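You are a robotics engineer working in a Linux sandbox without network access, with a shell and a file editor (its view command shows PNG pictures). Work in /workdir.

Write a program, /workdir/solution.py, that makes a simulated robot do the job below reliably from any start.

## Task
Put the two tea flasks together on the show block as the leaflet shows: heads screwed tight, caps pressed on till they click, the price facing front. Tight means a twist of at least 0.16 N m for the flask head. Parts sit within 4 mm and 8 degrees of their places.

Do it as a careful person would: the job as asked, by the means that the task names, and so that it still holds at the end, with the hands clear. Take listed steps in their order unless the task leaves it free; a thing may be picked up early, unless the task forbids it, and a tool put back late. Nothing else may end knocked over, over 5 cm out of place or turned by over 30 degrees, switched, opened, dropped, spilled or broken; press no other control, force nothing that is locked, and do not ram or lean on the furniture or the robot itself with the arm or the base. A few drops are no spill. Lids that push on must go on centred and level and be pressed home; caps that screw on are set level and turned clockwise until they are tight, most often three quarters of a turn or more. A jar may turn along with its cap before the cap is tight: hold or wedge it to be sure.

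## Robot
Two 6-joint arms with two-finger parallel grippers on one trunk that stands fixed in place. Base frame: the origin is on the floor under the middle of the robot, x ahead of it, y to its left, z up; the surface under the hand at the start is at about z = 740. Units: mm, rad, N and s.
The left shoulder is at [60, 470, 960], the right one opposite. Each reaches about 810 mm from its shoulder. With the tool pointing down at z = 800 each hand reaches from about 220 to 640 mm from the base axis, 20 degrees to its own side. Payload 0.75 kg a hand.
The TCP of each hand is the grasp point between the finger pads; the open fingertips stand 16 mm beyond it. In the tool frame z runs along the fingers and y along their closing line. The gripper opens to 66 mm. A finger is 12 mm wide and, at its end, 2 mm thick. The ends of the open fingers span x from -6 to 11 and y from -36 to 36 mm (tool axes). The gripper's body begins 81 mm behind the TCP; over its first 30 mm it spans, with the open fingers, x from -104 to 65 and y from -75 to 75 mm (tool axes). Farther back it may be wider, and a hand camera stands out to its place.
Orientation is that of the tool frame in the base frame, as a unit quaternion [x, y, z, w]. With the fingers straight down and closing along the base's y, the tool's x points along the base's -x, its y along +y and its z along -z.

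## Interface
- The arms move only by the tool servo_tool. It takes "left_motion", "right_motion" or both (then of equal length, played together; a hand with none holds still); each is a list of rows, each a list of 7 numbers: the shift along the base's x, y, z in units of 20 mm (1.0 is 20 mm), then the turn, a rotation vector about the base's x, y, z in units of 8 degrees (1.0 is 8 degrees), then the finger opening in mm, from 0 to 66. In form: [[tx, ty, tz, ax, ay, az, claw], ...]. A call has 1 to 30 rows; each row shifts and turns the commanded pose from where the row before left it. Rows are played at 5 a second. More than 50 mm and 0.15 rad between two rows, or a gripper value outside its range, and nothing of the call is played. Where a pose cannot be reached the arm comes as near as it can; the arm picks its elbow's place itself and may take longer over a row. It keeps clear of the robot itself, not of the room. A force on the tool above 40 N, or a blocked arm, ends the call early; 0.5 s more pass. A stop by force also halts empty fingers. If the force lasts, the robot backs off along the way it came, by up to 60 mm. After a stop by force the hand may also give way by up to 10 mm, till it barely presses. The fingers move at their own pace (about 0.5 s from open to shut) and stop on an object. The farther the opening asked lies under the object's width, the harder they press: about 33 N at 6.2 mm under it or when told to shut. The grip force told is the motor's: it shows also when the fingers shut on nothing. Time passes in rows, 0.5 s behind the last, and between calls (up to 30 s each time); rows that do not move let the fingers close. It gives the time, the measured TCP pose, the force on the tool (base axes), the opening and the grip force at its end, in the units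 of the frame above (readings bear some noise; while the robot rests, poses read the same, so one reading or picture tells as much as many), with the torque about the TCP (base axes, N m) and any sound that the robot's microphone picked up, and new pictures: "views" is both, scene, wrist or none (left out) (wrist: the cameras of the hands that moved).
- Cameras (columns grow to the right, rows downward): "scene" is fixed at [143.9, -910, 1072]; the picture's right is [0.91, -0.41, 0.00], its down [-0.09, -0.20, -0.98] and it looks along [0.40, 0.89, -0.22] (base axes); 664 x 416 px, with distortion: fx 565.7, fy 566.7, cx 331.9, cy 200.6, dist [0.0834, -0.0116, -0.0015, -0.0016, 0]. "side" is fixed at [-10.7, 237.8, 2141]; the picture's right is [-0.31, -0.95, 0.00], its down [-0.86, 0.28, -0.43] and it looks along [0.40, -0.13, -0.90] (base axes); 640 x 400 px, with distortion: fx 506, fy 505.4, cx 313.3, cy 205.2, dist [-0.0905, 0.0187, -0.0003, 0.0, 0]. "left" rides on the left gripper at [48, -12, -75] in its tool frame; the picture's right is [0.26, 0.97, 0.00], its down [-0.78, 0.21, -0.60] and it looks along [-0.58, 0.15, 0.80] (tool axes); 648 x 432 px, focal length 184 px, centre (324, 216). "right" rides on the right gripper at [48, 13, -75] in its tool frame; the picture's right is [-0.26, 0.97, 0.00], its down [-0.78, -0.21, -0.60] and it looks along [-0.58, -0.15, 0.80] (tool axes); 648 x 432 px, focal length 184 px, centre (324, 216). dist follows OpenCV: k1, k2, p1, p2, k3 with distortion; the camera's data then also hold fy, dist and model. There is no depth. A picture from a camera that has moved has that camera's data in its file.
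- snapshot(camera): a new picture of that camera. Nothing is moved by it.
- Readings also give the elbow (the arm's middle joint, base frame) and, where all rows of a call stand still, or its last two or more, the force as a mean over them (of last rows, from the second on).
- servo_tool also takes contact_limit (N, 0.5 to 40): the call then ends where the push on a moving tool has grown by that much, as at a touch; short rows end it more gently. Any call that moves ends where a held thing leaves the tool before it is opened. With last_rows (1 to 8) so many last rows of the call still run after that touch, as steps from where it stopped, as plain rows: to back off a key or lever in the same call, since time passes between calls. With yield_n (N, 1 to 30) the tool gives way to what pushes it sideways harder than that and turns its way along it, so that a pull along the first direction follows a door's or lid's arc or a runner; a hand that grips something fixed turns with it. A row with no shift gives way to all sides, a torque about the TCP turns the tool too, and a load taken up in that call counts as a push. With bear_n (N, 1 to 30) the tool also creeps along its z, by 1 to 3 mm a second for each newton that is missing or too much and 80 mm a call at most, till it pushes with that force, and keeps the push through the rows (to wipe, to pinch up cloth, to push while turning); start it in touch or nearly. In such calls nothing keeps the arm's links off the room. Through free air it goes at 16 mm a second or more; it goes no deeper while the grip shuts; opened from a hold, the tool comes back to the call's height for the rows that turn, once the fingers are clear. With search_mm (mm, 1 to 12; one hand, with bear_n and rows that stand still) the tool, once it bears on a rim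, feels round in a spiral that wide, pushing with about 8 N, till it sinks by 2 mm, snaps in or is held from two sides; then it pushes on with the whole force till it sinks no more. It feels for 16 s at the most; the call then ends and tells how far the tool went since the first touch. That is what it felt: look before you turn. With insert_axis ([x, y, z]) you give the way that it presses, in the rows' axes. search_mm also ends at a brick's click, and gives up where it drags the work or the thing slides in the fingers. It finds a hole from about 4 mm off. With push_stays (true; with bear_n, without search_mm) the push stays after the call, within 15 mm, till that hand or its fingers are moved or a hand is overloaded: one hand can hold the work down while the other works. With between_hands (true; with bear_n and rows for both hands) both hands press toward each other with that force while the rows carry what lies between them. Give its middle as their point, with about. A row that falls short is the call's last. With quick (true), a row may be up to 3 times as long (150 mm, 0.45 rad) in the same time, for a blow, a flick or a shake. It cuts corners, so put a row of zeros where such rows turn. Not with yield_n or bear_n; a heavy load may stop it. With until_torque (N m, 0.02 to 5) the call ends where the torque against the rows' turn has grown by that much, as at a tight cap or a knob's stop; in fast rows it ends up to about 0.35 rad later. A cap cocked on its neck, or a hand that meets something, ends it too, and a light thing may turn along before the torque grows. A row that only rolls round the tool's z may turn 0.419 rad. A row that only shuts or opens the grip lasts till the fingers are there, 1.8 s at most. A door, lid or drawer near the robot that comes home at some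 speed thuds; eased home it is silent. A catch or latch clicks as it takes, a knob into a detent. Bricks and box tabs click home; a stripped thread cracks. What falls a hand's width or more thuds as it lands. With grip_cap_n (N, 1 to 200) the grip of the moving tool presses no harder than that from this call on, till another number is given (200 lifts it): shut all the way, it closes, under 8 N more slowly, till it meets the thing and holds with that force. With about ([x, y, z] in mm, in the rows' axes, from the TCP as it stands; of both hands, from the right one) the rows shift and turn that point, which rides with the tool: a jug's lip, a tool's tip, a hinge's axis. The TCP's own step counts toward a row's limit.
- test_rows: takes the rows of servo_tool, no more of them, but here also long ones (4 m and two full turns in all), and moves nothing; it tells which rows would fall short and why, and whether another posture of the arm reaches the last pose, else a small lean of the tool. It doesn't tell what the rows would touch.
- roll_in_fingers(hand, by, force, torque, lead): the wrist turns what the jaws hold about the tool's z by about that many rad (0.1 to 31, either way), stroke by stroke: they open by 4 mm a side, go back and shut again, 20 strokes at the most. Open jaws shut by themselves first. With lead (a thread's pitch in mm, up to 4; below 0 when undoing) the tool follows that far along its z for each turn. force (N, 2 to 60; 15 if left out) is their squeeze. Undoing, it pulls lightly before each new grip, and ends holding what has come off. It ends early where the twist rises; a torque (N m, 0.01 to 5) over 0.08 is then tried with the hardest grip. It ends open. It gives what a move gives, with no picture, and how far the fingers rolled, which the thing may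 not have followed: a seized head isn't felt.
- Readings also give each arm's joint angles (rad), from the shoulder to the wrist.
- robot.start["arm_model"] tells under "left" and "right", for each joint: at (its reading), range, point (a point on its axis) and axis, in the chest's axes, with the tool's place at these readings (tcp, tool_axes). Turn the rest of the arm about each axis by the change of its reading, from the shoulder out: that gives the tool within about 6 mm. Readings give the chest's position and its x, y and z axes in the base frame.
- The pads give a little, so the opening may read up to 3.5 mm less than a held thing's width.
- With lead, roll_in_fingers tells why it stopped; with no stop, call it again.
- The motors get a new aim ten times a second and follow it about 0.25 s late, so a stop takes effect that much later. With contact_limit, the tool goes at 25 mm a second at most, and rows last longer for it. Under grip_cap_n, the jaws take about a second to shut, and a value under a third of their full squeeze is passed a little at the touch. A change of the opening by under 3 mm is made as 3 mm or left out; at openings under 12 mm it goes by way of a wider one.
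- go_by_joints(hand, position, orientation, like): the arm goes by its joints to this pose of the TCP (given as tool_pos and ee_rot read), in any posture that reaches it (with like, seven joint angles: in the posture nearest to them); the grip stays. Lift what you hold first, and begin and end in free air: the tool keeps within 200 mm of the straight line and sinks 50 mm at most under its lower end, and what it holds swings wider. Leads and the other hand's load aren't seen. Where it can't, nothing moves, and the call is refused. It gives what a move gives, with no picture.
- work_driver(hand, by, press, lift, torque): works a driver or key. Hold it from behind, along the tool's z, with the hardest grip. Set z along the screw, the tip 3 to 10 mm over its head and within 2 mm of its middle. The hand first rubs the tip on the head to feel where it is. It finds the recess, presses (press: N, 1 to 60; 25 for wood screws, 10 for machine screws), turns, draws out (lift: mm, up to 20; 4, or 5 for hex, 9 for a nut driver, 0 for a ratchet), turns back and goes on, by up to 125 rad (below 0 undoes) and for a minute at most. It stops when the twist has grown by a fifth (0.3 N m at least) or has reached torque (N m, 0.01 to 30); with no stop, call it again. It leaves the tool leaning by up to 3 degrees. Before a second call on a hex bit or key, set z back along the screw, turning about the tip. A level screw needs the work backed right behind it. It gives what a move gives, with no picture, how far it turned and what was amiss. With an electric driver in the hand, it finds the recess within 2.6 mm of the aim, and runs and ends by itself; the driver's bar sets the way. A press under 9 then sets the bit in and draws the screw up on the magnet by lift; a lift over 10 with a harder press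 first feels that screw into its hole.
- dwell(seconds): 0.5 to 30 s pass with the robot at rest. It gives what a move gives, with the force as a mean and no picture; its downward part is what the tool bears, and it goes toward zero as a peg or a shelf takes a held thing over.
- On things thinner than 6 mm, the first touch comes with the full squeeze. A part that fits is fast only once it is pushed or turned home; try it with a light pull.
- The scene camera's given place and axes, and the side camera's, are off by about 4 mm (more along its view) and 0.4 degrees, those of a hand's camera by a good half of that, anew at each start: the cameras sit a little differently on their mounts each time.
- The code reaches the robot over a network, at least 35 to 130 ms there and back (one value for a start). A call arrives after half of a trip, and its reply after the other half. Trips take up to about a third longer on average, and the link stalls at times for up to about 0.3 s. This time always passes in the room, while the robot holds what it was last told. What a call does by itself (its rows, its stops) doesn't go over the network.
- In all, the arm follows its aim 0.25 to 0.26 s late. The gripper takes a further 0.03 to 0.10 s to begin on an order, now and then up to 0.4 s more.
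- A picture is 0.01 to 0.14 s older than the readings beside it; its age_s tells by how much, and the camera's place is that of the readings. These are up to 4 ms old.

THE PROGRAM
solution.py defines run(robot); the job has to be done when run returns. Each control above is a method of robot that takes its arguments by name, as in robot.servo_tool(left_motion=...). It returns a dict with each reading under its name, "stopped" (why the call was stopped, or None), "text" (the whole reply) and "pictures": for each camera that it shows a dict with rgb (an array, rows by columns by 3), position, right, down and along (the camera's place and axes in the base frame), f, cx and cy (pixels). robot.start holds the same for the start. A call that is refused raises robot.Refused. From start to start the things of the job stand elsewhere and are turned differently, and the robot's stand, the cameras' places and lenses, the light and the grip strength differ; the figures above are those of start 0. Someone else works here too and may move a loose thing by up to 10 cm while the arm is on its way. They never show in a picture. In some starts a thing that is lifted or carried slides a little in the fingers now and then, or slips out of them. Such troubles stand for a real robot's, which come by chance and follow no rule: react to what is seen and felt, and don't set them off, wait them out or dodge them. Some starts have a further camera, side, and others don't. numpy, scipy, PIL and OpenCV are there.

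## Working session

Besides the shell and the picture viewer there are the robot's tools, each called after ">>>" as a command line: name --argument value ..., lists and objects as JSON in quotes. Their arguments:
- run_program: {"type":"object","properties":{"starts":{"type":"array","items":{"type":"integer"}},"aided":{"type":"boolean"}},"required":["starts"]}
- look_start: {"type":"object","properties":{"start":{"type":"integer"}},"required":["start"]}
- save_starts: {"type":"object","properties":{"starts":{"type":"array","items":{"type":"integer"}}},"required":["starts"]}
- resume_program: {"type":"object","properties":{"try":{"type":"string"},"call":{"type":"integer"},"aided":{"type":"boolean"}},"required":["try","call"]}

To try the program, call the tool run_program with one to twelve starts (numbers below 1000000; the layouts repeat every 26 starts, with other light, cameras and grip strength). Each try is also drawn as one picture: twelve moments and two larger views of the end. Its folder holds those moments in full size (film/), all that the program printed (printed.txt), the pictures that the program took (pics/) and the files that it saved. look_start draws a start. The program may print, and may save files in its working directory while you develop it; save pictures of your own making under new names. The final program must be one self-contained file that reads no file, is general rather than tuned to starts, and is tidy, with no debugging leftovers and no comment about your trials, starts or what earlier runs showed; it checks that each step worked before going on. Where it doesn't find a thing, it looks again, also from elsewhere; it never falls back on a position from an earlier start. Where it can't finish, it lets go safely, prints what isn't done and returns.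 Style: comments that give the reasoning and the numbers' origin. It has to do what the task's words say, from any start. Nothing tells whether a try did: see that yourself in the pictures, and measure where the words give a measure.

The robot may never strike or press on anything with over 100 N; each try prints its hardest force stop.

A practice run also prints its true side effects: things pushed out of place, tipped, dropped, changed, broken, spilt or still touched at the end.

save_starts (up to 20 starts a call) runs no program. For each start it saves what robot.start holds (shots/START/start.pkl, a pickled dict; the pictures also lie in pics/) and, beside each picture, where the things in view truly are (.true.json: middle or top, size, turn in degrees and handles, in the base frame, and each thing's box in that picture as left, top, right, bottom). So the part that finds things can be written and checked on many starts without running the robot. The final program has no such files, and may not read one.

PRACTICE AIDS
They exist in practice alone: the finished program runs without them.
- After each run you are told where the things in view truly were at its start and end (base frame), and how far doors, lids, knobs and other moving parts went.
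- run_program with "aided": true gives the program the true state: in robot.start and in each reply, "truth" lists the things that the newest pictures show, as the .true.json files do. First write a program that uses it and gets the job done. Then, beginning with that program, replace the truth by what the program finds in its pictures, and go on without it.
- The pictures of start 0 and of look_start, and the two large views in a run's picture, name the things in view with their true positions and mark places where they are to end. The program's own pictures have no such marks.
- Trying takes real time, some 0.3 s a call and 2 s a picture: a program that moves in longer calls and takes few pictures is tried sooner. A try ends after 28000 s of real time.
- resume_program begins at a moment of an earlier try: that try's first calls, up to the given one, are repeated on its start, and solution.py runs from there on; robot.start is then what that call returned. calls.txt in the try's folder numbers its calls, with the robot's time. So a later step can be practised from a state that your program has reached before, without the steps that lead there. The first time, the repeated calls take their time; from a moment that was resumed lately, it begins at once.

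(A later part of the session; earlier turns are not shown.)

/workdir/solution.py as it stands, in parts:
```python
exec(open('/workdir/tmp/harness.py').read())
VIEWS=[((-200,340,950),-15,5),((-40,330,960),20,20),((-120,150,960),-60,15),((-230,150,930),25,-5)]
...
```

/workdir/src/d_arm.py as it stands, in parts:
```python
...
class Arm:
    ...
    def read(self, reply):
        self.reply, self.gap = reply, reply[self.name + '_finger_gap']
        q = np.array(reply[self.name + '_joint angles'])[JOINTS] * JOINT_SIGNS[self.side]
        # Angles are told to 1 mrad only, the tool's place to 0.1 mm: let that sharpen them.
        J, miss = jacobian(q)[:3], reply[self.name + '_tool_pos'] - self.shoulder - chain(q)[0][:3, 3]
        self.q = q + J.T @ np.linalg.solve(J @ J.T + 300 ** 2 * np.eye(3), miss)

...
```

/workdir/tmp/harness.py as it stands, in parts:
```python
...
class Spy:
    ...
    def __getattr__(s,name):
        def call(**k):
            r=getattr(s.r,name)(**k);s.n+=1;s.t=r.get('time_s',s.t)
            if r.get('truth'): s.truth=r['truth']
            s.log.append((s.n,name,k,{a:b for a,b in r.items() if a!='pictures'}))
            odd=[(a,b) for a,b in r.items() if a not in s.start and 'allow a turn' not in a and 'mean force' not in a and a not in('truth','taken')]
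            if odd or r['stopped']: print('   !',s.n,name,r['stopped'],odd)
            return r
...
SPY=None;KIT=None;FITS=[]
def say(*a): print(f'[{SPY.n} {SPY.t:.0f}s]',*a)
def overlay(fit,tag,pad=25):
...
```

>>> run_program --starts '[26,27,28,29,30,31,32,33,34,35,36,37]' --aided true

```text
start 26: the program ran to its end; ended at 38 s after 20 calls; force stops 0; side effects: none; picture: runs/019_start26/film.png
truly, at the start (base frame, mm): flask boot middle [404.0, 378.0, 761.0], turned -73.0 degrees; tea flask middle [648.0, 217.0, 813.0], turned 51.0 degrees; tea strainer middle [561.0, 357.0, 773.0], turned 26.0 degrees; carry ring middle [484.0, 175.0, 759.0], turned 0.0 degrees; flask boot middle [323.0, -113.0, 753.0], turned 39.0 degrees; tea flask middle [634.0, -217.0, 813.0], turned 39.0 degrees; tea strainer middle [709.0, -303.0, 773.0], turned -123.0 degrees; carry ring middle [484.0, -175.0, 759.0], turned 0.0 degrees; price sign middle [428.0, 0.0, 772.0], turned -90.0 degrees; flask head middle [649.0, 393.0, 766.0], turned -23.0 degrees; spout cap middle [473.0, 370.0, 757.0], turned -90.0 degrees; flask head middle [659.0, -396.0, 766.0], turned 137.0 degrees; spout cap middle [473.0, -370.0, 757.0], turned -90.0 degrees; blue kit board middle [553.0, 0.0, 750.0], turned -90.0 degrees; show block middle [576.0, 0.0, 760.0], turned -90.0 degrees
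truly, at the end (base frame, mm): flask boot middle [404.0, 378.0, 761.0], turned -73.0 degrees; tea flask middle [648.0, 217.0, 813.0], turned 51.0 degrees; tea strainer middle [561.0, 357.0, 773.0], turned 26.0 degrees; carry ring middle [484.0, 175.0, 759.0], turned 0.0 degrees; flask boot middle [323.0, -113.0, 753.0], turned 39.0 degrees; tea flask middle [634.0, -217.0, 813.0], turned 39.0 degrees; tea strainer middle [709.0, -303.0, 773.0], turned -123.0 degrees; carry ring middle [484.0, -175.0, 759.0], turned 0.0 degrees; price sign middle [428.0, 0.0, 772.0], turned -90.0 degrees; flask head middle [649.0, 393.0, 766.0], turned -23.0 degrees; spout cap middle [473.0, 370.0, 757.0], turned -90.0 degrees; flask head middle [659.0, -396.0, 766.0], turned 137.0 degrees; spout cap middle [473.0, -370.0, 757.0], turned -90.0 degrees; grey tub middle [418.0, -675.0, 760.0], turned -90.0 degrees; security tag middle [248.0, -690.0, 750.0], turned -110.0 degrees; blue kit board middle [553.0, 0.0, 750.0], turned -90.0 degrees
[0 0s] kit [575.5   0.    0. ] [570.5   1.1   0. ] 0.86798727
[4 5s] left 0.80 126 [-0.1 -0.1 -0.1  0.1 -0.   0. ] [ 0.7 -0.2  0.  -3.3  0.  -1.4] [-2.9  2.5  0.4] [-0.3 -0.5 -2.6]
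[6 8s] left 0.80 74 [ 0.  -0.3 -0.  -0.2  0.1 -0. ] [ 0.9  0.  -0.3 -3.2  0.  -1.1] [-5.6  0.2 -0.2] [-0.3 -0.5 -2.7]
[8 13s] left 0.73 391 [ 1.  -0.8 -1.3  0.1  0.1  0.2] [ 0.7 -0.  -0.7 -3.6  0.3 -1.2] [-6.5  6.5 -2.7] [-0.3 -0.6 -2.7]
[10 18s] left 0.74 144 [-0.7  0.6  0.9  1.  -1.1 -0.3] [ 0.7 -0.  -0.4 -3.3  0.4 -1.3] [-4.5  4.7 -2.3] [-0.2 -0.7 -2.6]
[13 23s] right 0.77 127 [ 0.1  0.1  0.2 -0.1  0.4 -0.3] [-1.1 -0.1  0.1  5.7  0.3  2.9] [-0.4 -5.7  0.5] [ 0.1 -1.6  0.6]
[15 26s] right 0.70 75 [ 0.   0.2  0.   0.2  0.1 -0.2] [-1.3 -0.1  0.1  5.6  0.4  2.7] [-0.8 -3.1  0.2] [ 0.1 -1.6  0.6]
[17 30s] right 0.68 395 [ 0.5  0.   1.4 -0.1  0.  -0.1] [-1.1 -0.  -0.3  5.8  0.7  2.9] [-1.7 -7.1 -1.2] [ 0.1 -1.7  0.6]
[19 35s] right 0.68 145 [-0.1  0.4 -1.5 -1.3 -0.5  0.2] [-1.   0.1  0.1  5.6  0.8  3.1] [ 0.9 -6.3 -0.9] [ 0.  -1.8  0.7]
[20 38s] checkpoint

start 27: the program ran to its end; ended at 38 s after 20 calls; force stops 0; side effects: none; picture: runs/019_start27/film.png
truly, at the start (base frame, mm): flask boot middle [403.0, 238.0, 761.0], turned 90.0 degrees; tea flask middle [663.0, 138.0, 813.0], turned 148.0 degrees; tea strainer middle [700.0, 233.0, 773.0], turned 120.0 degrees; carry ring middle [484.0, 125.0, 759.0], turned 0.0 degrees; flask boot middle [379.0, -249.0, 760.0], turned -120.0 degrees; tea flask middle [628.0, -233.0, 813.0], turned -37.0 degrees; tea strainer middle [531.0, -413.0, 773.0], turned -101.0 degrees; carry ring middle [484.0, -225.0, 759.0], turned 0.0 degrees; price sign middle [428.0, -50.0, 772.0], turned -90.0 degrees; flask head middle [643.0, 330.0, 766.0], turned -90.0 degrees; spout cap middle [473.0, 320.0, 757.0], turned -90.0 degrees; flask head middle [643.0, -430.0, 766.0], turned -90.0 degrees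; spout cap middle [473.0, -420.0, 757.0], turned -90.0 degrees; blue kit board middle [553.0, -50.0, 750.0], turned -90.0 degrees; show block middle [576.0, -50.0, 760.0], turned -90.0 degrees
truly, at the end (base frame, mm): flask boot middle [403.0, 238.0, 761.0], turned 90.0 degrees; tea flask middle [663.0, 138.0, 813.0], turned 148.0 degrees; tea strainer middle [700.0, 233.0, 773.0], turned 120.0 degrees; carry ring middle [484.0, 125.0, 759.0], turned 0.0 degrees; flask boot middle [379.0, -249.0, 760.0], turned -120.0 degrees; tea flask middle [628.0, -233.0, 813.0], turned -37.0 degrees; tea strainer middle [531.0, -413.0, 773.0], turned -101.0 degrees; carry ring middle [484.0, -225.0, 759.0], turned 0.0 degrees; price sign middle [428.0, -50.0, 772.0], turned -90.0 degrees; flask head middle [643.0, 330.0, 766.0], turned -90.0 degrees; spout cap middle [473.0, 320.0, 757.0], turned -90.0 degrees; flask head middle [643.0, -430.0, 766.0], turned -90.0 degrees; spout cap middle [473.0, -420.0, 757.0], turned -90.0 degrees; grey tub middle [418.0, -725.0, 760.0], turned -90.0 degrees; security tag middle [248.0, -740.0, 750.0], turned -110.0 degrees; blue kit board middle [553.0, -50.0, 750.0], turned -90.0 degrees
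[0 0s] kit [575.5 -50.    0. ] [579.6 -37.8   0. ] 0.7559096700000001
[4 6s] left 0.76 127 [ 0.4  0.4 -0.   0.   0.1 -0.3] [ 0.3 -0.6 -0.5  1.3 -0.8 -1. ] [-3.1 -0.3 -1.1] [-0.2 -0.5  0.7]
[6 8s] left 0.77 73 [ 0.1 -0.4 -0.1 -0.1  0.2  0.1] [ 0.   0.1 -0.8  1.7 -1.5 -1.5] [-7.1  3.1 -1.8] [-0.1 -0.4  0.5]
[8 13s] left 0.70 395 [ 1.5  0.3 -0.5  0.3  0.3  0.5] [-0.   0.1 -0.9  1.3 -1.9 -1.5] [-8.7  8.8 -4.5] [-0.1 -0.4  0.5]
[10 17s] left 0.74 143 [-0.3  0.4 -1.1 -1.  -0.6  0.3] [-0.1  0.1 -0.5  1.4 -1.9 -1.6] [-6.5  8.1 -4.2] [-0.  -0.5  0.6]
[13 22s] right 0.77 123 [ 0.1 -0.7 -0.3  0.4  0.2 -0.8] [ 0.1 -0.3 -0.6  0.  -1.2  1.5] [ 1.  11.3 -1.6] [-1.5 -1.   0.1]
[15 25s] right 0.83 76 [ 0.   0.5 -0.1 -0.1 -0.1 -0.1] [ 0.1  0.1 -0.8 -0.1 -1.7  1.6] [-2.5 11.  -1.8] [-1.5 -1.   0. ]
[17 30s] right 0.75 398 [ 0.8  0.5 -0.4  0.1 -0.1 -0.2] [ 0.2  0.2 -0.8  0.  -2.   1.5] [-4.   8.7 -3.3] [-1.5 -1.   0.1]
[19 34s] right 0.70 141 [-0.4  0.6  1.1 -0.8 -0.7 -0.5] [ 0.2  0.2 -0.6 -0.3 -1.9  1.7] [-2.2  9.9 -3.3] [-1.5 -1.1  0.1]
[20 38s] checkpoint

start 28: the program ran to its end; ended at 38 s after 20 calls; force stops 0; side effects: none; picture: runs/019_start28/film.png
truly, at the start (base frame, mm): flask boot middle [368.0, 189.0, 758.0], turned 103.0 degrees; tea flask middle [651.0, 192.0, 813.0], turned 77.0 degrees; tea strainer middle [548.0, 352.0, 773.0], turned -124.0 degrees; carry ring middle [484.0, 175.0, 759.0], turned 0.0 degrees; flask boot middle [473.0, -275.0, 761.0], turned -90.0 degrees; tea flask middle [654.0, -210.0, 813.0], turned 64.0 degrees; tea strainer middle [557.0, -410.0, 773.0], turned -98.0 degrees; carry ring middle [484.0, -175.0, 759.0], turned 0.0 degrees; price sign middle [428.0, 0.0, 772.0], turned -90.0 degrees; flask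 head middle [643.0, 380.0, 766.0], turned -90.0 degrees; spout cap middle [473.0, 370.0, 757.0], turned -90.0 degrees; flask head middle [655.0, -395.0, 766.0], turned 178.0 degrees; spout cap middle [463.0, -380.0, 757.0], turned -123.0 degrees; blue kit board middle [553.0, 0.0, 750.0], turned -90.0 degrees; show block middle [576.0, 0.0, 760.0], turned -90.0 degrees
truly, at the end (base frame, mm): flask boot middle [368.0, 189.0, 758.0], turned 103.0 degrees; tea flask middle [651.0, 192.0, 813.0], turned 77.0 degrees; tea strainer middle [548.0, 352.0, 773.0], turned -124.0 degrees; carry ring middle [484.0, 175.0, 759.0], turned 0.0 degrees; flask boot middle [473.0, -275.0, 761.0], turned -90.0 degrees; tea flask middle [654.0, -210.0, 813.0], turned 64.0 degrees; tea strainer middle [557.0, -410.0, 773.0], turned -98.0 degrees; carry ring middle [484.0, -175.0, 759.0], turned 0.0 degrees; price sign middle [428.0, 0.0, 772.0], turned -90.0 degrees; flask head middle [643.0, 380.0, 766.0], turned -90.0 degrees; spout cap middle [473.0, 370.0, 757.0], turned -90.0 degrees; flask head middle [655.0, -395.0, 766.0], turned 178.0 degrees; spout cap middle [463.0, -380.0, 757.0], turned -123.0 degrees; grey tub middle [418.0, -675.0, 760.0], turned -90.0 degrees; security tag middle [248.0, -690.0, 750.0], turned -110.0 degrees; blue kit board middle [553.0, 0.0, 750.0], turned -90.0 degrees
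[0 0s] kit [575.5   0.    0. ] [569.   -9.3   0. ] 0.838285989
[4 5s] left 0.78 124 [-0.1 -0.2 -0.1  0.  -0.2  0.4] [-0.2  0.2  0.3 -0.6 -0.  -1. ] [-3.8 -4.8 -0.9] [ 3.1 -1.1  1.9]
[6 8s] left 0.85 73 [-0.1 -0.1 -0.  -0.1  0.2 -0.2] [ 0.5 -0.   0.3 -0.6  0.4 -0.1] [ -4.5 -10.9  -1.6] [ 3.2 -1.1  1.8]
[8 13s] left 0.75 398 [-0.2  0.9 -1.8 -0.3 -0.2  0.7] [ 0.1 -0.1 -0.4 -0.7  1.1 -0.4] [-4.4 -7.1 -3.2] [ 3.1 -1.2  1.8]
[10 17s] left 0.73 139 [-0.9  0.4  0.9 -1.   0.7  0.2] [ 0.1 -0.2 -0.  -0.5  1.3 -0.5] [-2.1 -8.6 -2.6] [ 3.2 -1.3  1.9]
[13 22s] right 0.76 112 [-0.2 -0.4  0.2  0.2 -0.1  0.9] [ 1.1 -0.1  0.1 -3.7  0.6 -2.4] [-0.1 -5.5  1. ] [-1.5 -0.7 -4.6]
[15 26s] right 0.72 75 [ 0.1  0.   0.  -0.1  0.2 -0.1] [ 0.6  0.1 -0.  -3.6  0.5 -3.2] [-2.5 -2.6  1.5] [-1.5 -0.7 -4.6]
[17 30s] right 0.76 392 [ 1.4  0.2  1.4 -0.5  0.2 -0. ] [ 0.8  0.2 -0.5 -3.   0.4 -3.2] [-4.7 -9.8 -2.2] [-1.5 -0.8 -4.6]
[19 34s] right 0.71 141 [-0.4 -0.4  1.3 -0.3 -0.2  0.1] [ 0.8  0.2 -0.2 -3.   0.5 -3.2] [-2.5 -9.1 -1.8] [-1.5 -0.9 -4.5]
[20 38s] checkpoint

start 29: the program ran to its end; ended at 37 s after 20 calls; force stops 0; side effects: none; picture: runs/019_start29/film.png
truly, at the start (base frame, mm): flask boot middle [311.0, 135.0, 753.0], turned -42.0 degrees; tea flask middle [643.0, 150.0, 813.0], turned -90.0 degrees; tea strainer middle [563.0, 189.0, 773.0], turned -156.0 degrees; carry ring middle [484.0, 125.0, 759.0], turned 0.0 degrees; flask boot middle [372.0, -234.0, 759.0], turned -124.0 degrees; tea flask middle [643.0, -250.0, 813.0], turned -90.0 degrees; tea strainer middle [558.0, -337.0, 773.0], turned 130.0 degrees; carry ring middle [484.0, -225.0, 759.0], turned 0.0 degrees; price sign middle [428.0, -50.0, 772.0], turned -90.0 degrees; flask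 head middle [643.0, 330.0, 766.0], turned -90.0 degrees; spout cap middle [473.0, 320.0, 757.0], turned -90.0 degrees; flask head middle [630.0, -413.0, 766.0], turned -169.0 degrees; spout cap middle [464.0, -438.0, 757.0], turned 38.0 degrees; blue kit board middle [553.0, -50.0, 750.0], turned -90.0 degrees; show block middle [575.0, -50.0, 760.0], turned -90.0 degrees
truly, at the end (base frame, mm): flask boot middle [311.0, 135.0, 753.0], turned -42.0 degrees; tea flask middle [643.0, 150.0, 813.0], turned -90.0 degrees; tea strainer middle [563.0, 189.0, 773.0], turned -156.0 degrees; carry ring middle [484.0, 125.0, 759.0], turned 0.0 degrees; flask boot middle [372.0, -234.0, 759.0], turned -124.0 degrees; tea flask middle [643.0, -250.0, 813.0], turned -90.0 degrees; tea strainer middle [558.0, -337.0, 773.0], turned 130.0 degrees; carry ring middle [484.0, -225.0, 759.0], turned 0.0 degrees; price sign middle [428.0, -50.0, 772.0], turned -90.0 degrees; flask head middle [643.0, 330.0, 766.0], turned -90.0 degrees; spout cap middle [473.0, 320.0, 757.0], turned -90.0 degrees; flask head middle [630.0, -413.0, 766.0], turned -169.0 degrees; spout cap middle [464.0, -438.0, 757.0], turned 38.0 degrees; grey tub middle [418.0, -725.0, 760.0], turned -90.0 degrees; blue kit board middle [553.0, -50.0, 750.0], turned -90.0 degrees; show block middle [575.0, -50.0, 760.0], turned -90.0 degrees
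[0 0s] kit [575.5 -50.    0. ] [571.2 -46.    0. ] 0.7273243490000001
[4 5s] left 0.84 126 [ 0.   0.4 -0.1 -0.  -0.2  0.3] [-0.4 -0.2 -0.1  2.8 -0.4  0.2] [-5.3 -3.1 -0.7] [1.1 0.3 1.7]
[6 8s] left 0.84 71 [-0.  -0.3 -0.  -0.2  0.1  0. ] [-0.3 -0.  -0.3  3.1 -0.4  0.3] [-7.3 -5.  -1.1] [1.2 0.3 1.6]
[8 13s] left 0.76 395 [ 1.1  0.7 -1.4  0.2  0.3  0.3] [-0.6  0.  -0.9  2.7 -0.3  0.1] [-8.9  2.4 -3.7] [1.2 0.2 1.6]
[10 17s] left 0.83 141 [-0.4 -0.2 -1.2 -0.8  0.6  0.4] [-0.6 -0.  -0.5  2.7 -0.3  0. ] [-6.7  1.6 -3.5] [1.2 0.1 1.7]
[13 22s] right 0.81 121 [-0.1  0.1  0.   0.  -0.1 -0.4] [-0.1 -0.   0.   0.9 -0.1  0.6] [-2.2  2.7 -0.2] [-2.8 -0.8 -4.6]
[15 25s] right 0.86 75 [-0.   0.1 -0.   0.1  0.   0.1] [-0.3 -0.1 -0.   0.8  0.1  0.4] [-2.5  5.3 -0.6] [-2.9 -0.8 -4.6]
[17 30s] right 0.76 396 [ 0.5  0.3 -1.  -0.  -0.8  0.7] [-0.2 -0.1 -0.5  1.1  0.2  0.4] [-4.4  1.9 -2.3] [-2.9 -0.9 -4.6]
[19 34s] right 0.78 141 [-0.1 -0.5  1.  -0.2 -0.4  0.2] [-0.1 -0.1 -0.3  1.   0.3  0.5] [-2.9  2.6 -2.3] [-2.9 -1.  -4.5]
[20 38s] checkpoint

start 30: the program ran to its end; ended at 37 s after 20 calls; force stops 0; side effects: none; picture: runs/019_start30/film.png
truly, at the start (base frame, mm): flask boot middle [378.0, 77.0, 760.0], turned 5.0 degrees; tea flask middle [624.0, 158.0, 813.0], turned -81.0 degrees; tea strainer middle [528.0, 321.0, 773.0], turned 61.0 degrees; carry ring middle [484.0, 125.0, 759.0], turned 0.0 degrees; flask boot middle [310.0, -205.0, 753.0], turned 177.0 degrees; tea flask middle [643.0, -250.0, 813.0], turned -90.0 degrees; tea strainer middle [678.0, -367.0, 773.0], turned -13.0 degrees; carry ring middle [484.0, -225.0, 759.0], turned 0.0 degrees; price sign middle [428.0, -50.0, 772.0], turned -90.0 degrees; flask head middle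 [643.0, 330.0, 766.0], turned -90.0 degrees; spout cap middle [463.0, 302.0, 757.0], turned -80.0 degrees; flask head middle [643.0, -430.0, 766.0], turned -90.0 degrees; spout cap middle [473.0, -420.0, 757.0], turned -90.0 degrees; blue kit board middle [553.0, -50.0, 750.0], turned -90.0 degrees; show block middle [576.0, -50.0, 760.0], turned -90.0 degrees
truly, at the end (base frame, mm): flask boot middle [378.0, 77.0, 760.0], turned 5.0 degrees; tea flask middle [624.0, 158.0, 813.0], turned -81.0 degrees; tea strainer middle [528.0, 321.0, 773.0], turned 61.0 degrees; carry ring middle [484.0, 125.0, 759.0], turned 0.0 degrees; flask boot middle [310.0, -205.0, 753.0], turned 177.0 degrees; tea flask middle [643.0, -250.0, 813.0], turned -90.0 degrees; tea strainer middle [678.0, -367.0, 773.0], turned -13.0 degrees; carry ring middle [484.0, -225.0, 759.0], turned 0.0 degrees; price sign middle [428.0, -50.0, 772.0], turned -90.0 degrees; flask head middle [643.0, 330.0, 766.0], turned -90.0 degrees; spout cap middle [463.0, 302.0, 757.0], turned -80.0 degrees; flask head middle [643.0, -430.0, 766.0], turned -90.0 degrees; spout cap middle [473.0, -420.0, 757.0], turned -90.0 degrees; grey tub middle [418.0, -725.0, 760.0], turned -90.0 degrees; blue kit board middle [553.0, -50.0, 750.0], turned -90.0 degrees; show block middle [576.0, -50.0, 760.0], turned -90.0 degrees
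[0 0s] kit [575.5 -50.    0. ] [570.5 -57.7   0. ] 0.7651211400000001
[4 5s] left 0.79 124 [ 0.1  0.   0.   0.  -0.  -0. ] [-0.4  0.2  0.1 -0.7  0.1  0.6] [ 0.7 -1.8 -0.3] [ 0.7 -0.5 -2.7]
[6 8s] left 0.85 74 [-0.1 -0.2 -0.   0.1  0.3  0.1] [ 0.5  0.   0.  -0.9  0.5  2. ] [-2.6 -9.4 -0.9] [ 0.7 -0.5 -2.7]
[8 13s] left 0.74 391 [-0.   0.8 -1.4  0.2  0.1  0.5] [ 0.2  0.1 -0.6 -1.1  1.   1.8] [-2.3 -5.  -1.7] [ 0.7 -0.6 -2.7]
[10 17s] left 0.72 142 [-0.3 -0.5 -1.  -1.  -0.1 -0.4] [ 0.2  0.1 -0.3 -1.1  1.1  1.6] [-0.2 -5.6 -1.3] [ 0.7 -0.7 -2.6]
[13 22s] right 0.80 129 [-0.3 -0.2 -0.1 -0.1  0.3  0.6] [-0.6 -0.4 -0.1  3.1  0.1  1.6] [-3.1 -7.1  0.4] [-1.6 -0.2  2.8]
[15 25s] right 0.78 70 [ 0.1  0.2  0.1 -0.3 -0.4 -0. ] [-1.   0.1 -0.3  3.4 -0.2  0.8] [-6.2 -5.5  1.3] [-1.6 -0.3  2.7]
[17 30s] right 0.70 396 [ 1.2  0.4 -0.7 -0.2 -0.3  0. ] [-0.9 -0.1 -0.4  3.7 -0.3  0.8] [-7.2 -9.5 -1.8] [-1.6 -0.3  2.8]
[19 34s] right 0.76 140 [ 0.2 -0.3  1.2  0.4  0.3  0.4] [-0.9  0.  -0.2  3.5 -0.2  0.9] [-6.1 -9.1 -1.9] [-1.6 -0.4  2.8]
[20 38s] checkpoint

start 31: the program ran to its end; ended at 38 s after 20 calls; force stops 0; side effects: none; picture: runs/019_start31/film.png
truly, at the start (base frame, mm): flask boot middle [375.0, 119.0, 759.0], turned -120.0 degrees; tea flask middle [643.0, 150.0, 813.0], turned -90.0 degrees; tea strainer middle [539.0, 290.0, 773.0], turned -4.0 degrees; carry ring middle [484.0, 125.0, 759.0], turned 0.0 degrees; flask boot middle [391.0, -246.0, 761.0], turned 51.0 degrees; tea flask middle [643.0, -250.0, 813.0], turned -90.0 degrees; tea strainer middle [565.0, -472.0, 773.0], turned 119.0 degrees; carry ring middle [484.0, -225.0, 759.0], turned 0.0 degrees; price sign middle [428.0, -50.0, 772.0], turned -90.0 degrees; flask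 head middle [643.0, 330.0, 766.0], turned -90.0 degrees; spout cap middle [473.0, 320.0, 757.0], turned -90.0 degrees; flask head middle [662.0, -438.0, 766.0], turned -177.0 degrees; spout cap middle [478.0, -431.0, 757.0], turned -146.0 degrees; blue kit board middle [553.0, -50.0, 750.0], turned -90.0 degrees; show block middle [575.0, -50.0, 760.0], turned -90.0 degrees
truly, at the end (base frame, mm): flask boot middle [375.0, 119.0, 759.0], turned -120.0 degrees; tea flask middle [643.0, 150.0, 813.0], turned -90.0 degrees; tea strainer middle [539.0, 290.0, 773.0], turned -4.0 degrees; carry ring middle [484.0, 125.0, 759.0], turned 0.0 degrees; flask boot middle [391.0, -246.0, 761.0], turned 51.0 degrees; tea flask middle [643.0, -250.0, 813.0], turned -90.0 degrees; tea strainer middle [565.0, -472.0, 773.0], turned 119.0 degrees; carry ring middle [484.0, -225.0, 759.0], turned 0.0 degrees; price sign middle [428.0, -50.0, 772.0], turned -90.0 degrees; flask head middle [643.0, 330.0, 766.0], turned -90.0 degrees; spout cap middle [473.0, 320.0, 757.0], turned -90.0 degrees; flask head middle [662.0, -438.0, 766.0], turned -177.0 degrees; spout cap middle [478.0, -431.0, 757.0], turned -146.0 degrees; grey tub middle [418.0, -725.0, 760.0], turned -90.0 degrees; security tag middle [248.0, -740.0, 750.0], turned -110.0 degrees; blue kit board middle [553.0, -50.0, 750.0], turned -90.0 degrees
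[0 0s] kit [575.5 -50.    0. ] [574.8 -48.7   0. ] 0.7045193299999999
[4 5s] left 0.77 113 [ 0.1 -0.   0.   0.  -0.1 -0.3] [-1.   0.2  0.   3.5  0.   2.5] [ 3.5 -0.3 -0.2] [-2.8 -0.1  0.8]
[6 9s] left 0.85 72 [ 0.   0.  -0.  -0.1 -0.1  0.1] [-0.6  0.1  0.   3.5  0.2  3. ] [ 2.6 -3.3 -0.5] [-2.7 -0.1  0.7]
[8 13s] left 0.74 391 [ 1.  -0.3 -1.1  0.  -0.4 -0.1] [-0.8  0.2 -0.5  3.2  0.2  2.9] [ 0.9  2.4 -3.6] [-2.7 -0.1  0.7]
[10 18s] left 0.75 146 [-0.7  0.   1.7 -0.7 -0.1  0.2] [-0.8  0.1 -0.   3.   0.4  3. ] [ 4.4  1.8 -3.4] [-2.8 -0.2  0.8]
[13 23s] right 0.68 119 [ 0.1  0.2 -0.2  0.1  0.   0.1] [ 0.6 -0.1 -0.1 -0.8 -0.3 -1.6] [-0.6 -0.3 -0.8] [ 1.1 -0.   3.5]
[15 26s] right 0.75 70 [-0.1  0.2 -0.  -0.1 -0.   0.1] [-0.1 -0.1 -0.1 -0.7 -0.3 -2.8] [-2.1  5.  -0.8] [ 1.1 -0.   3.5]
[17 30s] right 0.73 395 [ 0.5  0.2 -1.1  0.6 -0.1  0.6] [ 0.  -0.  -0.5 -0.7 -0.2 -2.7] [-4.3  2.7 -3.3] [ 1.2 -0.   3.5]
[19 35s] right 0.64 146 [-0.6 -0.2  0.7  0.5 -0.5 -0.2] [ 0.  -0.1 -0.3 -0.8 -0.1 -2.6] [-2.9  3.5 -3. ] [ 1.2 -0.1  3.5]
[20 38s] checkpoint

start 32: the program ran to its end; ended at 40 s after 20 calls; force stops 0; side effects: none; picture: runs/019_start32/film.png
truly, at the start (base frame, mm): flask boot middle [388.0, 407.0, 761.0], turned 137.0 degrees; tea flask middle [643.0, 250.0, 813.0], turned -90.0 degrees; tea strainer middle [570.0, 424.0, 773.0], turned -156.0 degrees; carry ring middle [484.0, 225.0, 759.0], turned 0.0 degrees; flask boot middle [384.0, -97.0, 761.0], turned -61.0 degrees; tea flask middle [663.0, -135.0, 813.0], turned -120.0 degrees; tea strainer middle [605.0, -232.0, 773.0], turned -29.0 degrees; carry ring middle [484.0, -125.0, 759.0], turned 0.0 degrees; price sign middle [428.0, 50.0, 772.0], turned -90.0 degrees;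 flask head middle [643.0, 430.0, 766.0], turned -90.0 degrees; spout cap middle [473.0, 420.0, 757.0], turned -90.0 degrees; flask head middle [643.0, -330.0, 766.0], turned -90.0 degrees; spout cap middle [473.0, -320.0, 757.0], turned -90.0 degrees; blue kit board middle [553.0, 50.0, 750.0], turned -90.0 degrees
truly, at the end (base frame, mm): flask boot middle [388.0, 407.0, 761.0], turned 137.0 degrees; tea flask middle [643.0, 250.0, 813.0], turned -90.0 degrees; tea strainer middle [570.0, 424.0, 773.0], turned -156.0 degrees; carry ring middle [484.0, 225.0, 759.0], turned 0.0 degrees; flask boot middle [384.0, -97.0, 761.0], turned -61.0 degrees; tea flask middle [663.0, -135.0, 813.0], turned -120.0 degrees; tea strainer middle [605.0, -232.0, 773.0], turned -29.0 degrees; carry ring middle [484.0, -125.0, 759.0], turned 0.0 degrees; price sign middle [428.0, 50.0, 772.0], turned -90.0 degrees; flask head middle [643.0, 430.0, 766.0], turned -90.0 degrees; spout cap middle [473.0, 420.0, 757.0], turned -90.0 degrees; flask head middle [643.0, -330.0, 766.0], turned -90.0 degrees; spout cap middle [473.0, -320.0, 757.0], turned -90.0 degrees; grey tub middle [418.0, -625.0, 760.0], turned -90.0 degrees; security tag middle [248.0, -640.0, 750.0], turned -110.0 degrees; blue kit board middle [553.0, 50.0, 750.0], turned -90.0 degrees
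[0 0s] kit [575.5  50.    0. ] [574.2  51.3   0. ] 0.9422708790000001
[4 6s] left 0.79 127 [-0.   0.1  0.  -0.   0.1  0.2] [-0.   0.4  0.3  0.9  0.3  0.2] [ 1.1  1.1 -0.2] [ 1.5 -2.4  1.1]
[6 9s] left 0.84 75 [-0.1 -0.2 -0.1 -0.3  0.2 -0.2] [0.3 0.1 0.3 1.2 0.8 0.5] [ 2.1 -4.7 -1. ] [ 1.6 -2.4  0.9]
[8 14s] left 0.77 398 [-0.3 -0.9  2.1  0.3  0.2  0.3] [-0.1  0.1 -0.5  0.8  1.8  0.1] [ 2.   1.3 -2.1] [ 1.5 -2.5  1. ]
[10 18s] left 0.76 143 [-1.  -0.1  1.  -0.2  1.2  0. ] [-0.1 -0.1 -0.2  0.9  1.9  0. ] [ 4.  -0.2 -1.9] [ 1.6 -2.5  1. ]
[13 23s] right 0.75 103 [-0.3 -0.2  0.2 -0.  -0.2 -0.5] [ 1.2  0.4  0.3 -3.4  0.5 -3.8] [ 4.9 -1.9  0.1] [-3.2 -1.3 -3.9]
[15 27s] right 0.83 75 [-0.  -0.2  0.  -0.1 -0.2  0.1] [ 0.4  0.1  0.3 -3.2  0.8 -4.9] [ 3.6  4.3 -0.2] [-3.3 -1.3 -4. ]
[17 31s] right 0.71 394 [ 0.  -0.3 -1.7 -0.6  0.7  0.1] [ 0.8  0.2 -0.5 -2.9  1.5 -4.7] [ 4.1 -0.8 -2. ] [-3.3 -1.3 -3.9]
[19 36s] right 0.71 140 [-1.   0.2  1.9  0.6  0.6 -0.2] [ 0.8  0.1  0.1 -2.6  1.6 -4.7] [ 7.7  0.3 -1.5] [-3.2 -1.4 -3.9]
[20 39s] checkpoint

start 33: the program ran to its end; ended at 38 s after 20 calls; force stops 0; side effects: none; picture: runs/019_start33/film.png
truly, at the start (base frame, mm): flask boot middle [389.0, 284.0, 761.0], turned -166.0 degrees; tea flask middle [646.0, 134.0, 813.0], turned -78.0 degrees; tea strainer middle [575.0, 295.0, 773.0], turned -61.0 degrees; carry ring middle [484.0, 125.0, 759.0], turned 0.0 degrees; flask boot middle [385.0, -270.0, 761.0], turned -169.0 degrees; tea flask middle [643.0, -250.0, 813.0], turned -90.0 degrees; tea strainer middle [558.0, -338.0, 773.0], turned -148.0 degrees; carry ring middle [484.0, -225.0, 759.0], turned 0.0 degrees; price sign middle [428.0, -50.0, 772.0], turned -90.0 degrees; flask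 head middle [659.0, 322.0, 766.0], turned 46.0 degrees; spout cap middle [473.0, 320.0, 757.0], turned -90.0 degrees; flask head middle [663.0, -400.0, 766.0], turned 92.0 degrees; spout cap middle [473.0, -420.0, 757.0], turned -90.0 degrees; blue kit board middle [553.0, -50.0, 750.0], turned -90.0 degrees; show block middle [576.0, -50.0, 760.0], turned -90.0 degrees
truly, at the end (base frame, mm): flask boot middle [389.0, 284.0, 761.0], turned -166.0 degrees; tea flask middle [646.0, 134.0, 813.0], turned -78.0 degrees; tea strainer middle [575.0, 295.0, 773.0], turned -61.0 degrees; carry ring middle [484.0, 125.0, 759.0], turned 0.0 degrees; flask boot middle [385.0, -270.0, 761.0], turned -169.0 degrees; tea flask middle [643.0, -250.0, 813.0], turned -90.0 degrees; tea strainer middle [558.0, -338.0, 773.0], turned -148.0 degrees; carry ring middle [484.0, -225.0, 759.0], turned 0.0 degrees; price sign middle [428.0, -50.0, 772.0], turned -90.0 degrees; flask head middle [659.0, 322.0, 766.0], turned 46.0 degrees; spout cap middle [473.0, 320.0, 757.0], turned -90.0 degrees; flask head middle [663.0, -400.0, 766.0], turned 92.0 degrees; spout cap middle [473.0, -420.0, 757.0], turned -90.0 degrees; grey tub middle [418.0, -725.0, 760.0], turned -90.0 degrees; security tag middle [248.0, -740.0, 750.0], turned -110.0 degrees; blue kit board middle [553.0, -50.0, 750.0], turned -90.0 degrees
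[0 0s] kit [575.5 -50.    0. ] [574.2 -41.1  -0. ] 0.9008420699999999
[4 5s] left 0.80 124 [ 0.   0.4  0.1 -0.  -0.   0. ] [ 0.6 -0.3 -0.1  1.  -0.3 -3.6] [-5.8 -3.3 -0.5] [ 0.4 -1.7  3.2]
[6 8s] left 0.85 76 [ 0.  -0.1 -0.  -0.2  0.  -0. ] [ 0.2  0.  -0.3  1.3 -0.5 -4.4] [-6.1 -0.  -0.8] [ 0.4 -1.7  3.1]
[8 13s] left 0.75 395 [ 0.6  0.9 -1.3  0.1  0.4  0.2] [-0.1 -0.  -0.8  0.9 -0.3 -4.5] [-6.7  6.  -2.9] [ 0.4 -1.7  3.1]
[10 18s] left 0.84 143 [-0.3  0.3 -0.8 -0.7  0.4  0. ] [-0.1 -0.  -0.5  1.  -0.2 -4.6] [-5.3  5.2 -2.8] [ 0.4 -1.8  3.2]
[13 23s] right 0.75 116 [ 0.3 -0.2 -0.1  0.   0.1 -0.3] [ 0.9  0.3  0.1  1.1  0.  -3.5] [ 4.5 -3.7 -0.4] [ 1.  -1.6  0.4]
[15 26s] right 0.82 73 [-0.1  0.  -0.  -0.1 -0.3  0.3] [-0.4 -0.1  0.2  1.4  0.6 -5.4] [ 4.1  6.1 -1.6] [ 1.  -1.7  0.4]
[17 30s] right 0.71 394 [-0.3 -0.6 -1.5  0.3 -0.5  0.7] [-0.1 -0.2 -0.5  1.5  1.3 -5.1] [ 3.4  3.5 -2.3] [ 1.  -1.8  0.4]
[19 35s] right 0.71 145 [-0.7  0.2  1.4  0.3 -0.5 -0.2] [-0.1 -0.2 -0.1  1.4  1.4 -5. ] [ 6.   4.3 -1.8] [ 1.  -1.9  0.5]
[20 38s] checkpoint

start 34: the program ran to its end; ended at 39 s after 20 calls; force stops 0; side effects: none; picture: runs/019_start34/film.png
truly, at the start (base frame, mm): flask boot middle [379.0, 222.0, 760.0], turned -158.0 degrees; tea flask middle [644.0, 169.0, 813.0], turned -76.0 degrees; tea strainer middle [770.0, 291.0, 758.0], turned 99.0 degrees; carry ring middle [484.0, 125.0, 759.0], turned 0.0 degrees; flask boot middle [337.0, -138.0, 753.0], turned -124.0 degrees; tea flask middle [627.0, -263.0, 813.0], turned 175.0 degrees; tea strainer middle [699.0, -363.0, 773.0], turned 115.0 degrees; carry ring middle [484.0, -225.0, 759.0], turned 0.0 degrees; price sign middle [428.0, -50.0, 772.0], turned -90.0 degrees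; flask head middle [635.0, 346.0, 766.0], turned 92.0 degrees; spout cap middle [492.0, 324.0, 757.0], turned 38.0 degrees; flask head middle [643.0, -430.0, 766.0], turned -90.0 degrees; spout cap middle [466.0, -411.0, 757.0], turned -18.0 degrees; blue kit board middle [553.0, -50.0, 750.0], turned -90.0 degrees; show block middle [576.0, -50.0, 760.0], turned -90.0 degrees
truly, at the end (base frame, mm): flask boot middle [379.0, 222.0, 760.0], turned -158.0 degrees; tea flask middle [644.0, 169.0, 813.0], turned -76.0 degrees; tea strainer middle [770.0, 291.0, 758.0], turned 99.0 degrees; carry ring middle [484.0, 125.0, 759.0], turned 0.0 degrees; flask boot middle [337.0, -138.0, 753.0], turned -124.0 degrees; tea flask middle [627.0, -263.0, 813.0], turned 175.0 degrees; tea strainer middle [699.0, -363.0, 773.0], turned 115.0 degrees; carry ring middle [484.0, -225.0, 759.0], turned 0.0 degrees; price sign middle [428.0, -50.0, 772.0], turned -90.0 degrees; flask head middle [635.0, 346.0, 766.0], turned 92.0 degrees; spout cap middle [492.0, 324.0, 757.0], turned 38.0 degrees; flask head middle [643.0, -430.0, 766.0], turned -90.0 degrees; spout cap middle [466.0, -411.0, 757.0], turned -18.0 degrees; grey tub middle [418.0, -725.0, 760.0], turned -90.0 degrees; security tag middle [248.0, -740.0, 750.0], turned -110.0 degrees; blue kit board middle [553.0, -50.0, 750.0], turned -90.0 degrees
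[0 0s] kit [575.5 -50.    0. ] [577.  -42.6  -0. ] 0.79277103
[4 6s] left 0.80 128 [ 0.3  0.4 -0.1 -0.1  0.1  0.1] [ 0.3 -0.5 -0.4  0.7 -0.8 -2.2] [-4.2 -2.7 -0.9] [ 0.3 -2.4  1.3]
[6 9s] left 0.81 76 [-0.3 -0.2 -0.3  0.   0.1  0.1] [ 0.  -0.  -0.7  1.  -1.1 -2.7] [-6.6 -0.8 -0.4] [ 0.4 -2.3  1.2]
[8 13s] left 0.77 399 [ 1.8 -0.8  1.   0.1  0.3  0.1] [ 0.1 -0.  -0.6  0.5 -1.9 -2.3] [-9.   3.4 -3.2] [ 0.4 -2.3  1.2]
[10 18s] left 0.74 144 [-0.3 -0.4  1.2 -0.8 -0.7  0.1] [ 0.1 -0.  -0.2  0.6 -1.9 -2.4] [-7.2  2.4 -3. ] [ 0.4 -2.4  1.2]
[13 23s] right 0.82 124 [ 0.3  0.6 -0.3 -0.   0.   0.7] [ 1.  -0.2 -0.4 -1.6 -0.9 -1.7] [ 1.3  3.5 -1.7] [ 0.7 -2.2 -6. ]
[15 26s] right 0.78 75 [-0.   0.2 -0.  -0.1 -0.   0.1] [ 0.6 -0.  -0.5 -1.6 -1.1 -2.3] [-0.4  6.  -1.5] [ 0.7 -2.3 -6. ]
[17 31s] right 0.73 392 [ 1.   0.6 -0.1 -0.1 -0.5 -0.3] [ 0.6  0.  -0.5 -1.5 -1.6 -2.4] [-2.4  4.4 -2.8] [ 0.6 -2.3 -6. ]
[19 36s] right 0.74 145 [-0.5  0.7  1.3 -0.4  0.6 -0.3] [ 0.6 -0.  -0.1 -1.6 -1.5 -2.2] [ 0.1  5.3 -2.2] [ 0.6 -2.5 -5.9]
[20 39s] checkpoint

start 35: the program ran to its end; ended at 38 s after 20 calls; force stops 0; side effects: none; picture: runs/019_start35/film.png
truly, at the start (base frame, mm): flask boot middle [430.0, 35.0, 761.0], turned 122.0 degrees; tea flask middle [643.0, 150.0, 813.0], turned -90.0 degrees; tea strainer middle [720.0, 272.0, 773.0], turned -32.0 degrees; carry ring middle [484.0, 125.0, 759.0], turned 0.0 degrees; flask boot middle [373.0, -147.0, 759.0], turned 93.0 degrees; tea flask middle [631.0, -243.0, 813.0], turned 101.0 degrees; tea strainer middle [702.0, -328.0, 773.0], turned 65.0 degrees; carry ring middle [484.0, -225.0, 759.0], turned 0.0 degrees; price sign middle [428.0, -50.0, 772.0], turned -90.0 degrees; flask head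 middle [625.0, 349.0, 766.0], turned -56.0 degrees; spout cap middle [476.0, 336.0, 757.0], turned 106.0 degrees; flask head middle [655.0, -404.0, 766.0], turned 93.0 degrees; spout cap middle [473.0, -420.0, 757.0], turned -90.0 degrees; blue kit board middle [553.0, -50.0, 750.0], turned -90.0 degrees; show block middle [576.0, -50.0, 760.0], turned -90.0 degrees
truly, at the end (base frame, mm): flask boot middle [430.0, 35.0, 761.0], turned 122.0 degrees; tea flask middle [643.0, 150.0, 813.0], turned -90.0 degrees; tea strainer middle [720.0, 272.0, 773.0], turned -32.0 degrees; carry ring middle [484.0, 125.0, 759.0], turned 0.0 degrees; flask boot middle [373.0, -147.0, 759.0], turned 93.0 degrees; tea flask middle [631.0, -243.0, 813.0], turned 101.0 degrees; tea strainer middle [702.0, -328.0, 773.0], turned 65.0 degrees; carry ring middle [484.0, -225.0, 759.0], turned 0.0 degrees; price sign middle [428.0, -50.0, 772.0], turned -90.0 degrees; flask head middle [625.0, 349.0, 766.0], turned -56.0 degrees; spout cap middle [476.0, 336.0, 757.0], turned 106.0 degrees; flask head middle [655.0, -404.0, 766.0], turned 93.0 degrees; spout cap middle [473.0, -420.0, 757.0], turned -90.0 degrees; grey tub middle [418.0, -725.0, 760.0], turned -90.0 degrees; security tag middle [248.0, -740.0, 750.0], turned -110.0 degrees; blue kit board middle [553.0, -50.0, 750.0], turned -90.0 degrees
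[0 0s] kit [575.5 -50.    0. ] [583.9 -45.8   0. ] 0.9173542299999999
[4 6s] left 0.74 126 [ 0.   0.   0.  -0.1  0.5 -0.4] [ 1.   0.1 -0.1 -3.7 -0.1 -2.7] [ 5.   2.3 -0.3] [ 2.3 -2.9 -0.7]
[6 9s] left 0.73 74 [-0.   0.2  0.  -0.1 -0.1  0.2] [ 1.5  0.  -0.  -3.9  0.2 -1.9] [ 4.3 -1.3 -0.2] [ 2.4 -2.9 -0.9]
[8 13s] left 0.69 398 [ 0.6 -1.2 -1.3  0.2 -0.1 -0.3] [ 1.2 -0.  -0.6 -4.2  0.5 -2.1] [ 4.   4.7 -2.4] [ 2.4 -3.  -0.8]
[10 18s] left 0.70 142 [-0.9 -0.3  2.  -0.7 -0.7  0.1] [ 1.2 -0.2 -0.  -4.3  0.6 -2.1] [ 7.8  3.5 -2.2] [ 2.4 -3.1 -0.8]
[13 23s] right 0.69 133 [0.3 0.1 0.  0.3 0.4 0. ] [-0.6  0.2 -0.4  3.  -0.4  0.9] [ 9.4 -0.7 -0.6] [ 2.1 -0.2  5.5]
[15 26s] right 0.72 72 [-0.   0.  -0.   0.2  0.1  0. ] [-0.5  0.  -0.3  2.8 -0.3  1.2] [10.3 -0.5 -1. ] [ 2.1 -0.3  5.5]
[17 30s] right 0.67 393 [ 0.3 -0.4 -1.2  0.6 -0.6  0.9] [-0.3 -0.  -0.9  2.9  0.1  1.3] [ 8.7 -3.9 -2.7] [ 2.1 -0.3  5.6]
[19 35s] right 0.65 145 [-0.6 -0.1  1.2  0.8  1.  -0.3] [-0.2 -0.1 -0.6  2.7  0.2  1.5] [11.2 -3.  -2.4] [ 2.1 -0.4  5.6]
[20 38s] checkpoint

start 36: the program ran to its end; ended at 39 s after 20 calls; force stops 0; side effects: none; picture: runs/019_start36/film.png
truly, at the start (base frame, mm): flask boot middle [376.0, 113.0, 760.0], turned 159.0 degrees; tea flask middle [643.0, 150.0, 813.0], turned -90.0 degrees; tea strainer middle [583.0, 234.0, 773.0], turned 24.0 degrees; carry ring middle [484.0, 125.0, 759.0], turned 0.0 degrees; flask boot middle [501.0, -338.0, 761.0], turned -52.0 degrees; tea flask middle [631.0, -255.0, 813.0], turned -145.0 degrees; tea strainer middle [775.0, -310.0, 758.0], turned -90.0 degrees; carry ring middle [484.0, -225.0, 759.0], turned 0.0 degrees; price sign middle [428.0, -50.0, 772.0], turned -90.0 degrees; flask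 head middle [643.0, 330.0, 766.0], turned -90.0 degrees; spout cap middle [476.0, 337.0, 757.0], turned 71.0 degrees; flask head middle [643.0, -430.0, 766.0], turned -90.0 degrees; spout cap middle [473.0, -420.0, 757.0], turned -90.0 degrees; blue kit board middle [553.0, -50.0, 750.0], turned -90.0 degrees; show block middle [576.0, -50.0, 760.0], turned -90.0 degrees
truly, at the end (base frame, mm): flask boot middle [376.0, 113.0, 760.0], turned 159.0 degrees; tea flask middle [643.0, 150.0, 813.0], turned -90.0 degrees; tea strainer middle [583.0, 234.0, 773.0], turned 24.0 degrees; carry ring middle [484.0, 125.0, 759.0], turned 0.0 degrees; flask boot middle [501.0, -338.0, 761.0], turned -52.0 degrees; tea flask middle [631.0, -255.0, 813.0], turned -145.0 degrees; tea strainer middle [775.0, -310.0, 758.0], turned -90.0 degrees; carry ring middle [484.0, -225.0, 759.0], turned 0.0 degrees; price sign middle [428.0, -50.0, 772.0], turned -90.0 degrees; flask head middle [643.0, 330.0, 766.0], turned -90.0 degrees; spout cap middle [476.0, 337.0, 757.0], turned 71.0 degrees; flask head middle [643.0, -430.0, 766.0], turned -90.0 degrees; spout cap middle [473.0, -420.0, 757.0], turned -90.0 degrees; grey tub middle [418.0, -725.0, 760.0], turned -90.0 degrees; security tag middle [248.0, -740.0, 750.0], turned -110.0 degrees; blue kit board middle [553.0, -50.0, 750.0], turned -90.0 degrees
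[0 0s] kit [575.5 -50.    0. ] [578.2 -37.   -0. ] 0.910260299
[4 6s] left 0.77 128 [-0.3 -0.2 -0.1 -0.1 -0.3 -0.6] [ 0.6 -0.2  0.  -2.   0.2 -0. ] [1.9 7.2 0.3] [-1.5 -0.9 -1.6]
[6 9s] left 0.85 71 [ 0.1  0.2  0.  -0.2  0.2 -0. ] [ 0.9  0.1 -0.3 -2.2  0.1  0.4] [-0.4  7.6  0. ] [-1.5 -0.9 -1.7]
[8 13s] left 0.74 392 [ 1.2 -1.2 -0.8  0.4  0.7  0.5] [ 0.7 -0.1 -0.6 -2.4 -0.   0.4] [-2.  13.8 -2.9] [-1.5 -1.  -1.6]
[10 18s] left 0.74 146 [-1.1  0.1 -0.7 -0.4  1.3 -0.6] [ 0.8 -0.3 -0.3 -2.5  0.   0.4] [-0.1 12.4 -2.2] [-1.4 -1.  -1.6]
[13 23s] right 0.77 124 [ 0.   0.  -0.1  0.2 -0.  -0.6] [-0.4  0.2 -0.2  2.5 -0.2  0.5] [ 5.9  5.2 -0.3] [-0.9 -0.8 -2. ]
[15 26s] right 0.76 77 [-0.1  0.2 -0.  -0.   0.1  0.1] [-0.2 -0.1  0.   2.2  0.   0.9] [ 8.   6.9 -0.6] [-1.  -0.8 -2.1]
[17 31s] right 0.70 393 [ 0.1 -0.7 -1.4  0.  -0.5  0.8] [ 0.1 -0.1 -0.6  2.5  0.6  1.1] [ 7.2  2.6 -1.7] [-1.  -0.9 -2. ]
[19 36s] right 0.69 141 [-1.   0.3  1.3  1.   1.8  0.1] [ 0.  -0.3 -0.2  2.1  0.7  1.3] [10.   4.9 -1.4] [-1.1 -1.  -2. ]
[20 39s] checkpoint

start 37: the program ran to its end; ended at 38 s after 20 calls; force stops 0; side effects: none; picture: runs/019_start37/film.png
truly, at the start (base frame, mm): flask boot middle [386.0, 377.0, 761.0], turned 77.0 degrees; tea flask middle [643.0, 250.0, 813.0], turned -90.0 degrees; tea strainer middle [541.0, 443.0, 773.0], turned -17.0 degrees; carry ring middle [484.0, 225.0, 759.0], turned 0.0 degrees; flask boot middle [473.0, -225.0, 761.0], turned -90.0 degrees; tea flask middle [643.0, -150.0, 813.0], turned -90.0 degrees; tea strainer middle [543.0, -226.0, 773.0], turned -146.0 degrees; carry ring middle [484.0, -125.0, 759.0], turned 0.0 degrees; price sign middle [428.0, 50.0, 772.0], turned -90.0 degrees; flask head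 middle [643.0, 430.0, 766.0], turned -90.0 degrees; spout cap middle [473.0, 420.0, 757.0], turned -90.0 degrees; flask head middle [643.0, -330.0, 766.0], turned -90.0 degrees; spout cap middle [473.0, -320.0, 757.0], turned -90.0 degrees; blue kit board middle [553.0, 50.0, 750.0], turned -90.0 degrees; show block middle [575.0, 50.0, 760.0], turned -90.0 degrees
truly, at the end (base frame, mm): flask boot middle [386.0, 377.0, 761.0], turned 77.0 degrees; tea flask middle [643.0, 250.0, 813.0], turned -90.0 degrees; tea strainer middle [541.0, 443.0, 773.0], turned -17.0 degrees; carry ring middle [484.0, 225.0, 759.0], turned 0.0 degrees; flask boot middle [473.0, -225.0, 761.0], turned -90.0 degrees; tea flask middle [643.0, -150.0, 813.0], turned -90.0 degrees; tea strainer middle [543.0, -226.0, 773.0], turned -146.0 degrees; carry ring middle [484.0, -125.0, 759.0], turned 0.0 degrees; price sign middle [428.0, 50.0, 772.0], turned -90.0 degrees; flask head middle [643.0, 430.0, 766.0], turned -90.0 degrees; spout cap middle [473.0, 420.0, 757.0], turned -90.0 degrees; flask head middle [643.0, -330.0, 766.0], turned -90.0 degrees; spout cap middle [473.0, -320.0, 757.0], turned -90.0 degrees; grey tub middle [418.0, -625.0, 760.0], turned -90.0 degrees; security tag middle [248.0, -640.0, 750.0], turned -110.0 degrees; blue kit board middle [553.0, 50.0, 750.0], turned -90.0 degrees
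[0 0s] kit [575.5  50.    0. ] [572.4  50.2   0. ] 0.9185386799999999
[4 6s] left 0.77 127 [-0.2 -0.2 -0.1 -0.   0.1 -0.2] [-0.2 -0.1  0.   1.7 -0.1 -0.2] [-2.5 -3.5 -0.3] [ 0.9  0.1 -4.3]
[6 9s] left 0.77 76 [-0.1 -0.  -0.1 -0.1  0.  -0.1] [-0.2 -0.  -0.1  1.8 -0.1 -0.3] [-3.2 -4.8 -0.7] [ 0.9  0.2 -4.4]
[8 14s] left 0.73 392 [ 0.9 -0.4 -1.7 -0.4  0.3  0.2] [-0.4 -0.1 -0.5  1.6  0.1 -0.5] [-4.7  0.9 -3.2] [ 0.9  0.1 -4.3]
[10 18s] left 0.75 142 [-1.   0.1  0.5 -0.3  0.9 -0.2] [-0.4 -0.3 -0.3  1.7  0.2 -0.6] [-3.2 -0.4 -2.7] [ 0.9  0.1 -4.3]
[13 23s] right 0.79 125 [-0.2  0.1  0.   0.  -0.3 -0.1] [ 0.4  0.1  0.  -3.9 -0.  -0.4] [-2.   4.6 -0.4] [-1.4 -2.9  2.1]
[15 26s] right 0.79 76 [ 0.   0.2 -0.   0.3  0.  -0. ] [ 0.6  0.3 -0.1 -4.2 -0.1  0. ] [-2.9  3.9 -1.1] [-1.4 -2.9  2.1]
[17 30s] right 0.72 400 [-0.3 -0.4 -1.9 -0.  -0.1  0.4] [ 0.9  0.4 -0.8 -4.   0.6  0.4] [-2.6 -0.  -1.4] [-1.3 -3.   2.1]
[19 35s] right 0.72 144 [-0.8  0.4 -1.5  1.3  0.7  0. ] [ 1.   0.3 -0.3 -4.1  0.7  0.5] [ 0.4  1.4 -1.1] [-1.4 -3.1  2.1]
[20 38s] checkpoint
```

```bash
cd /workdir; python3 - <<'EOF'
s=open('tmp/harness.py').read()
s=s.replace("def say(*a): print(f'[{SPY.n} {SPY.t:.0f}s]',*a)","LOG=open('dev.txt','w',buffering=1)\ndef say(*a): print(f'[{SPY.n} {SPY.t:.0f}s]',*a,file=LOG)")
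s=s.replace("print('   !',s.n,name,r['stopped'],odd)","say('   !',name,r['stopped'],odd)")
open('tmp/harness.py','w').write(s)
EOF
```

```text
(no output)
```

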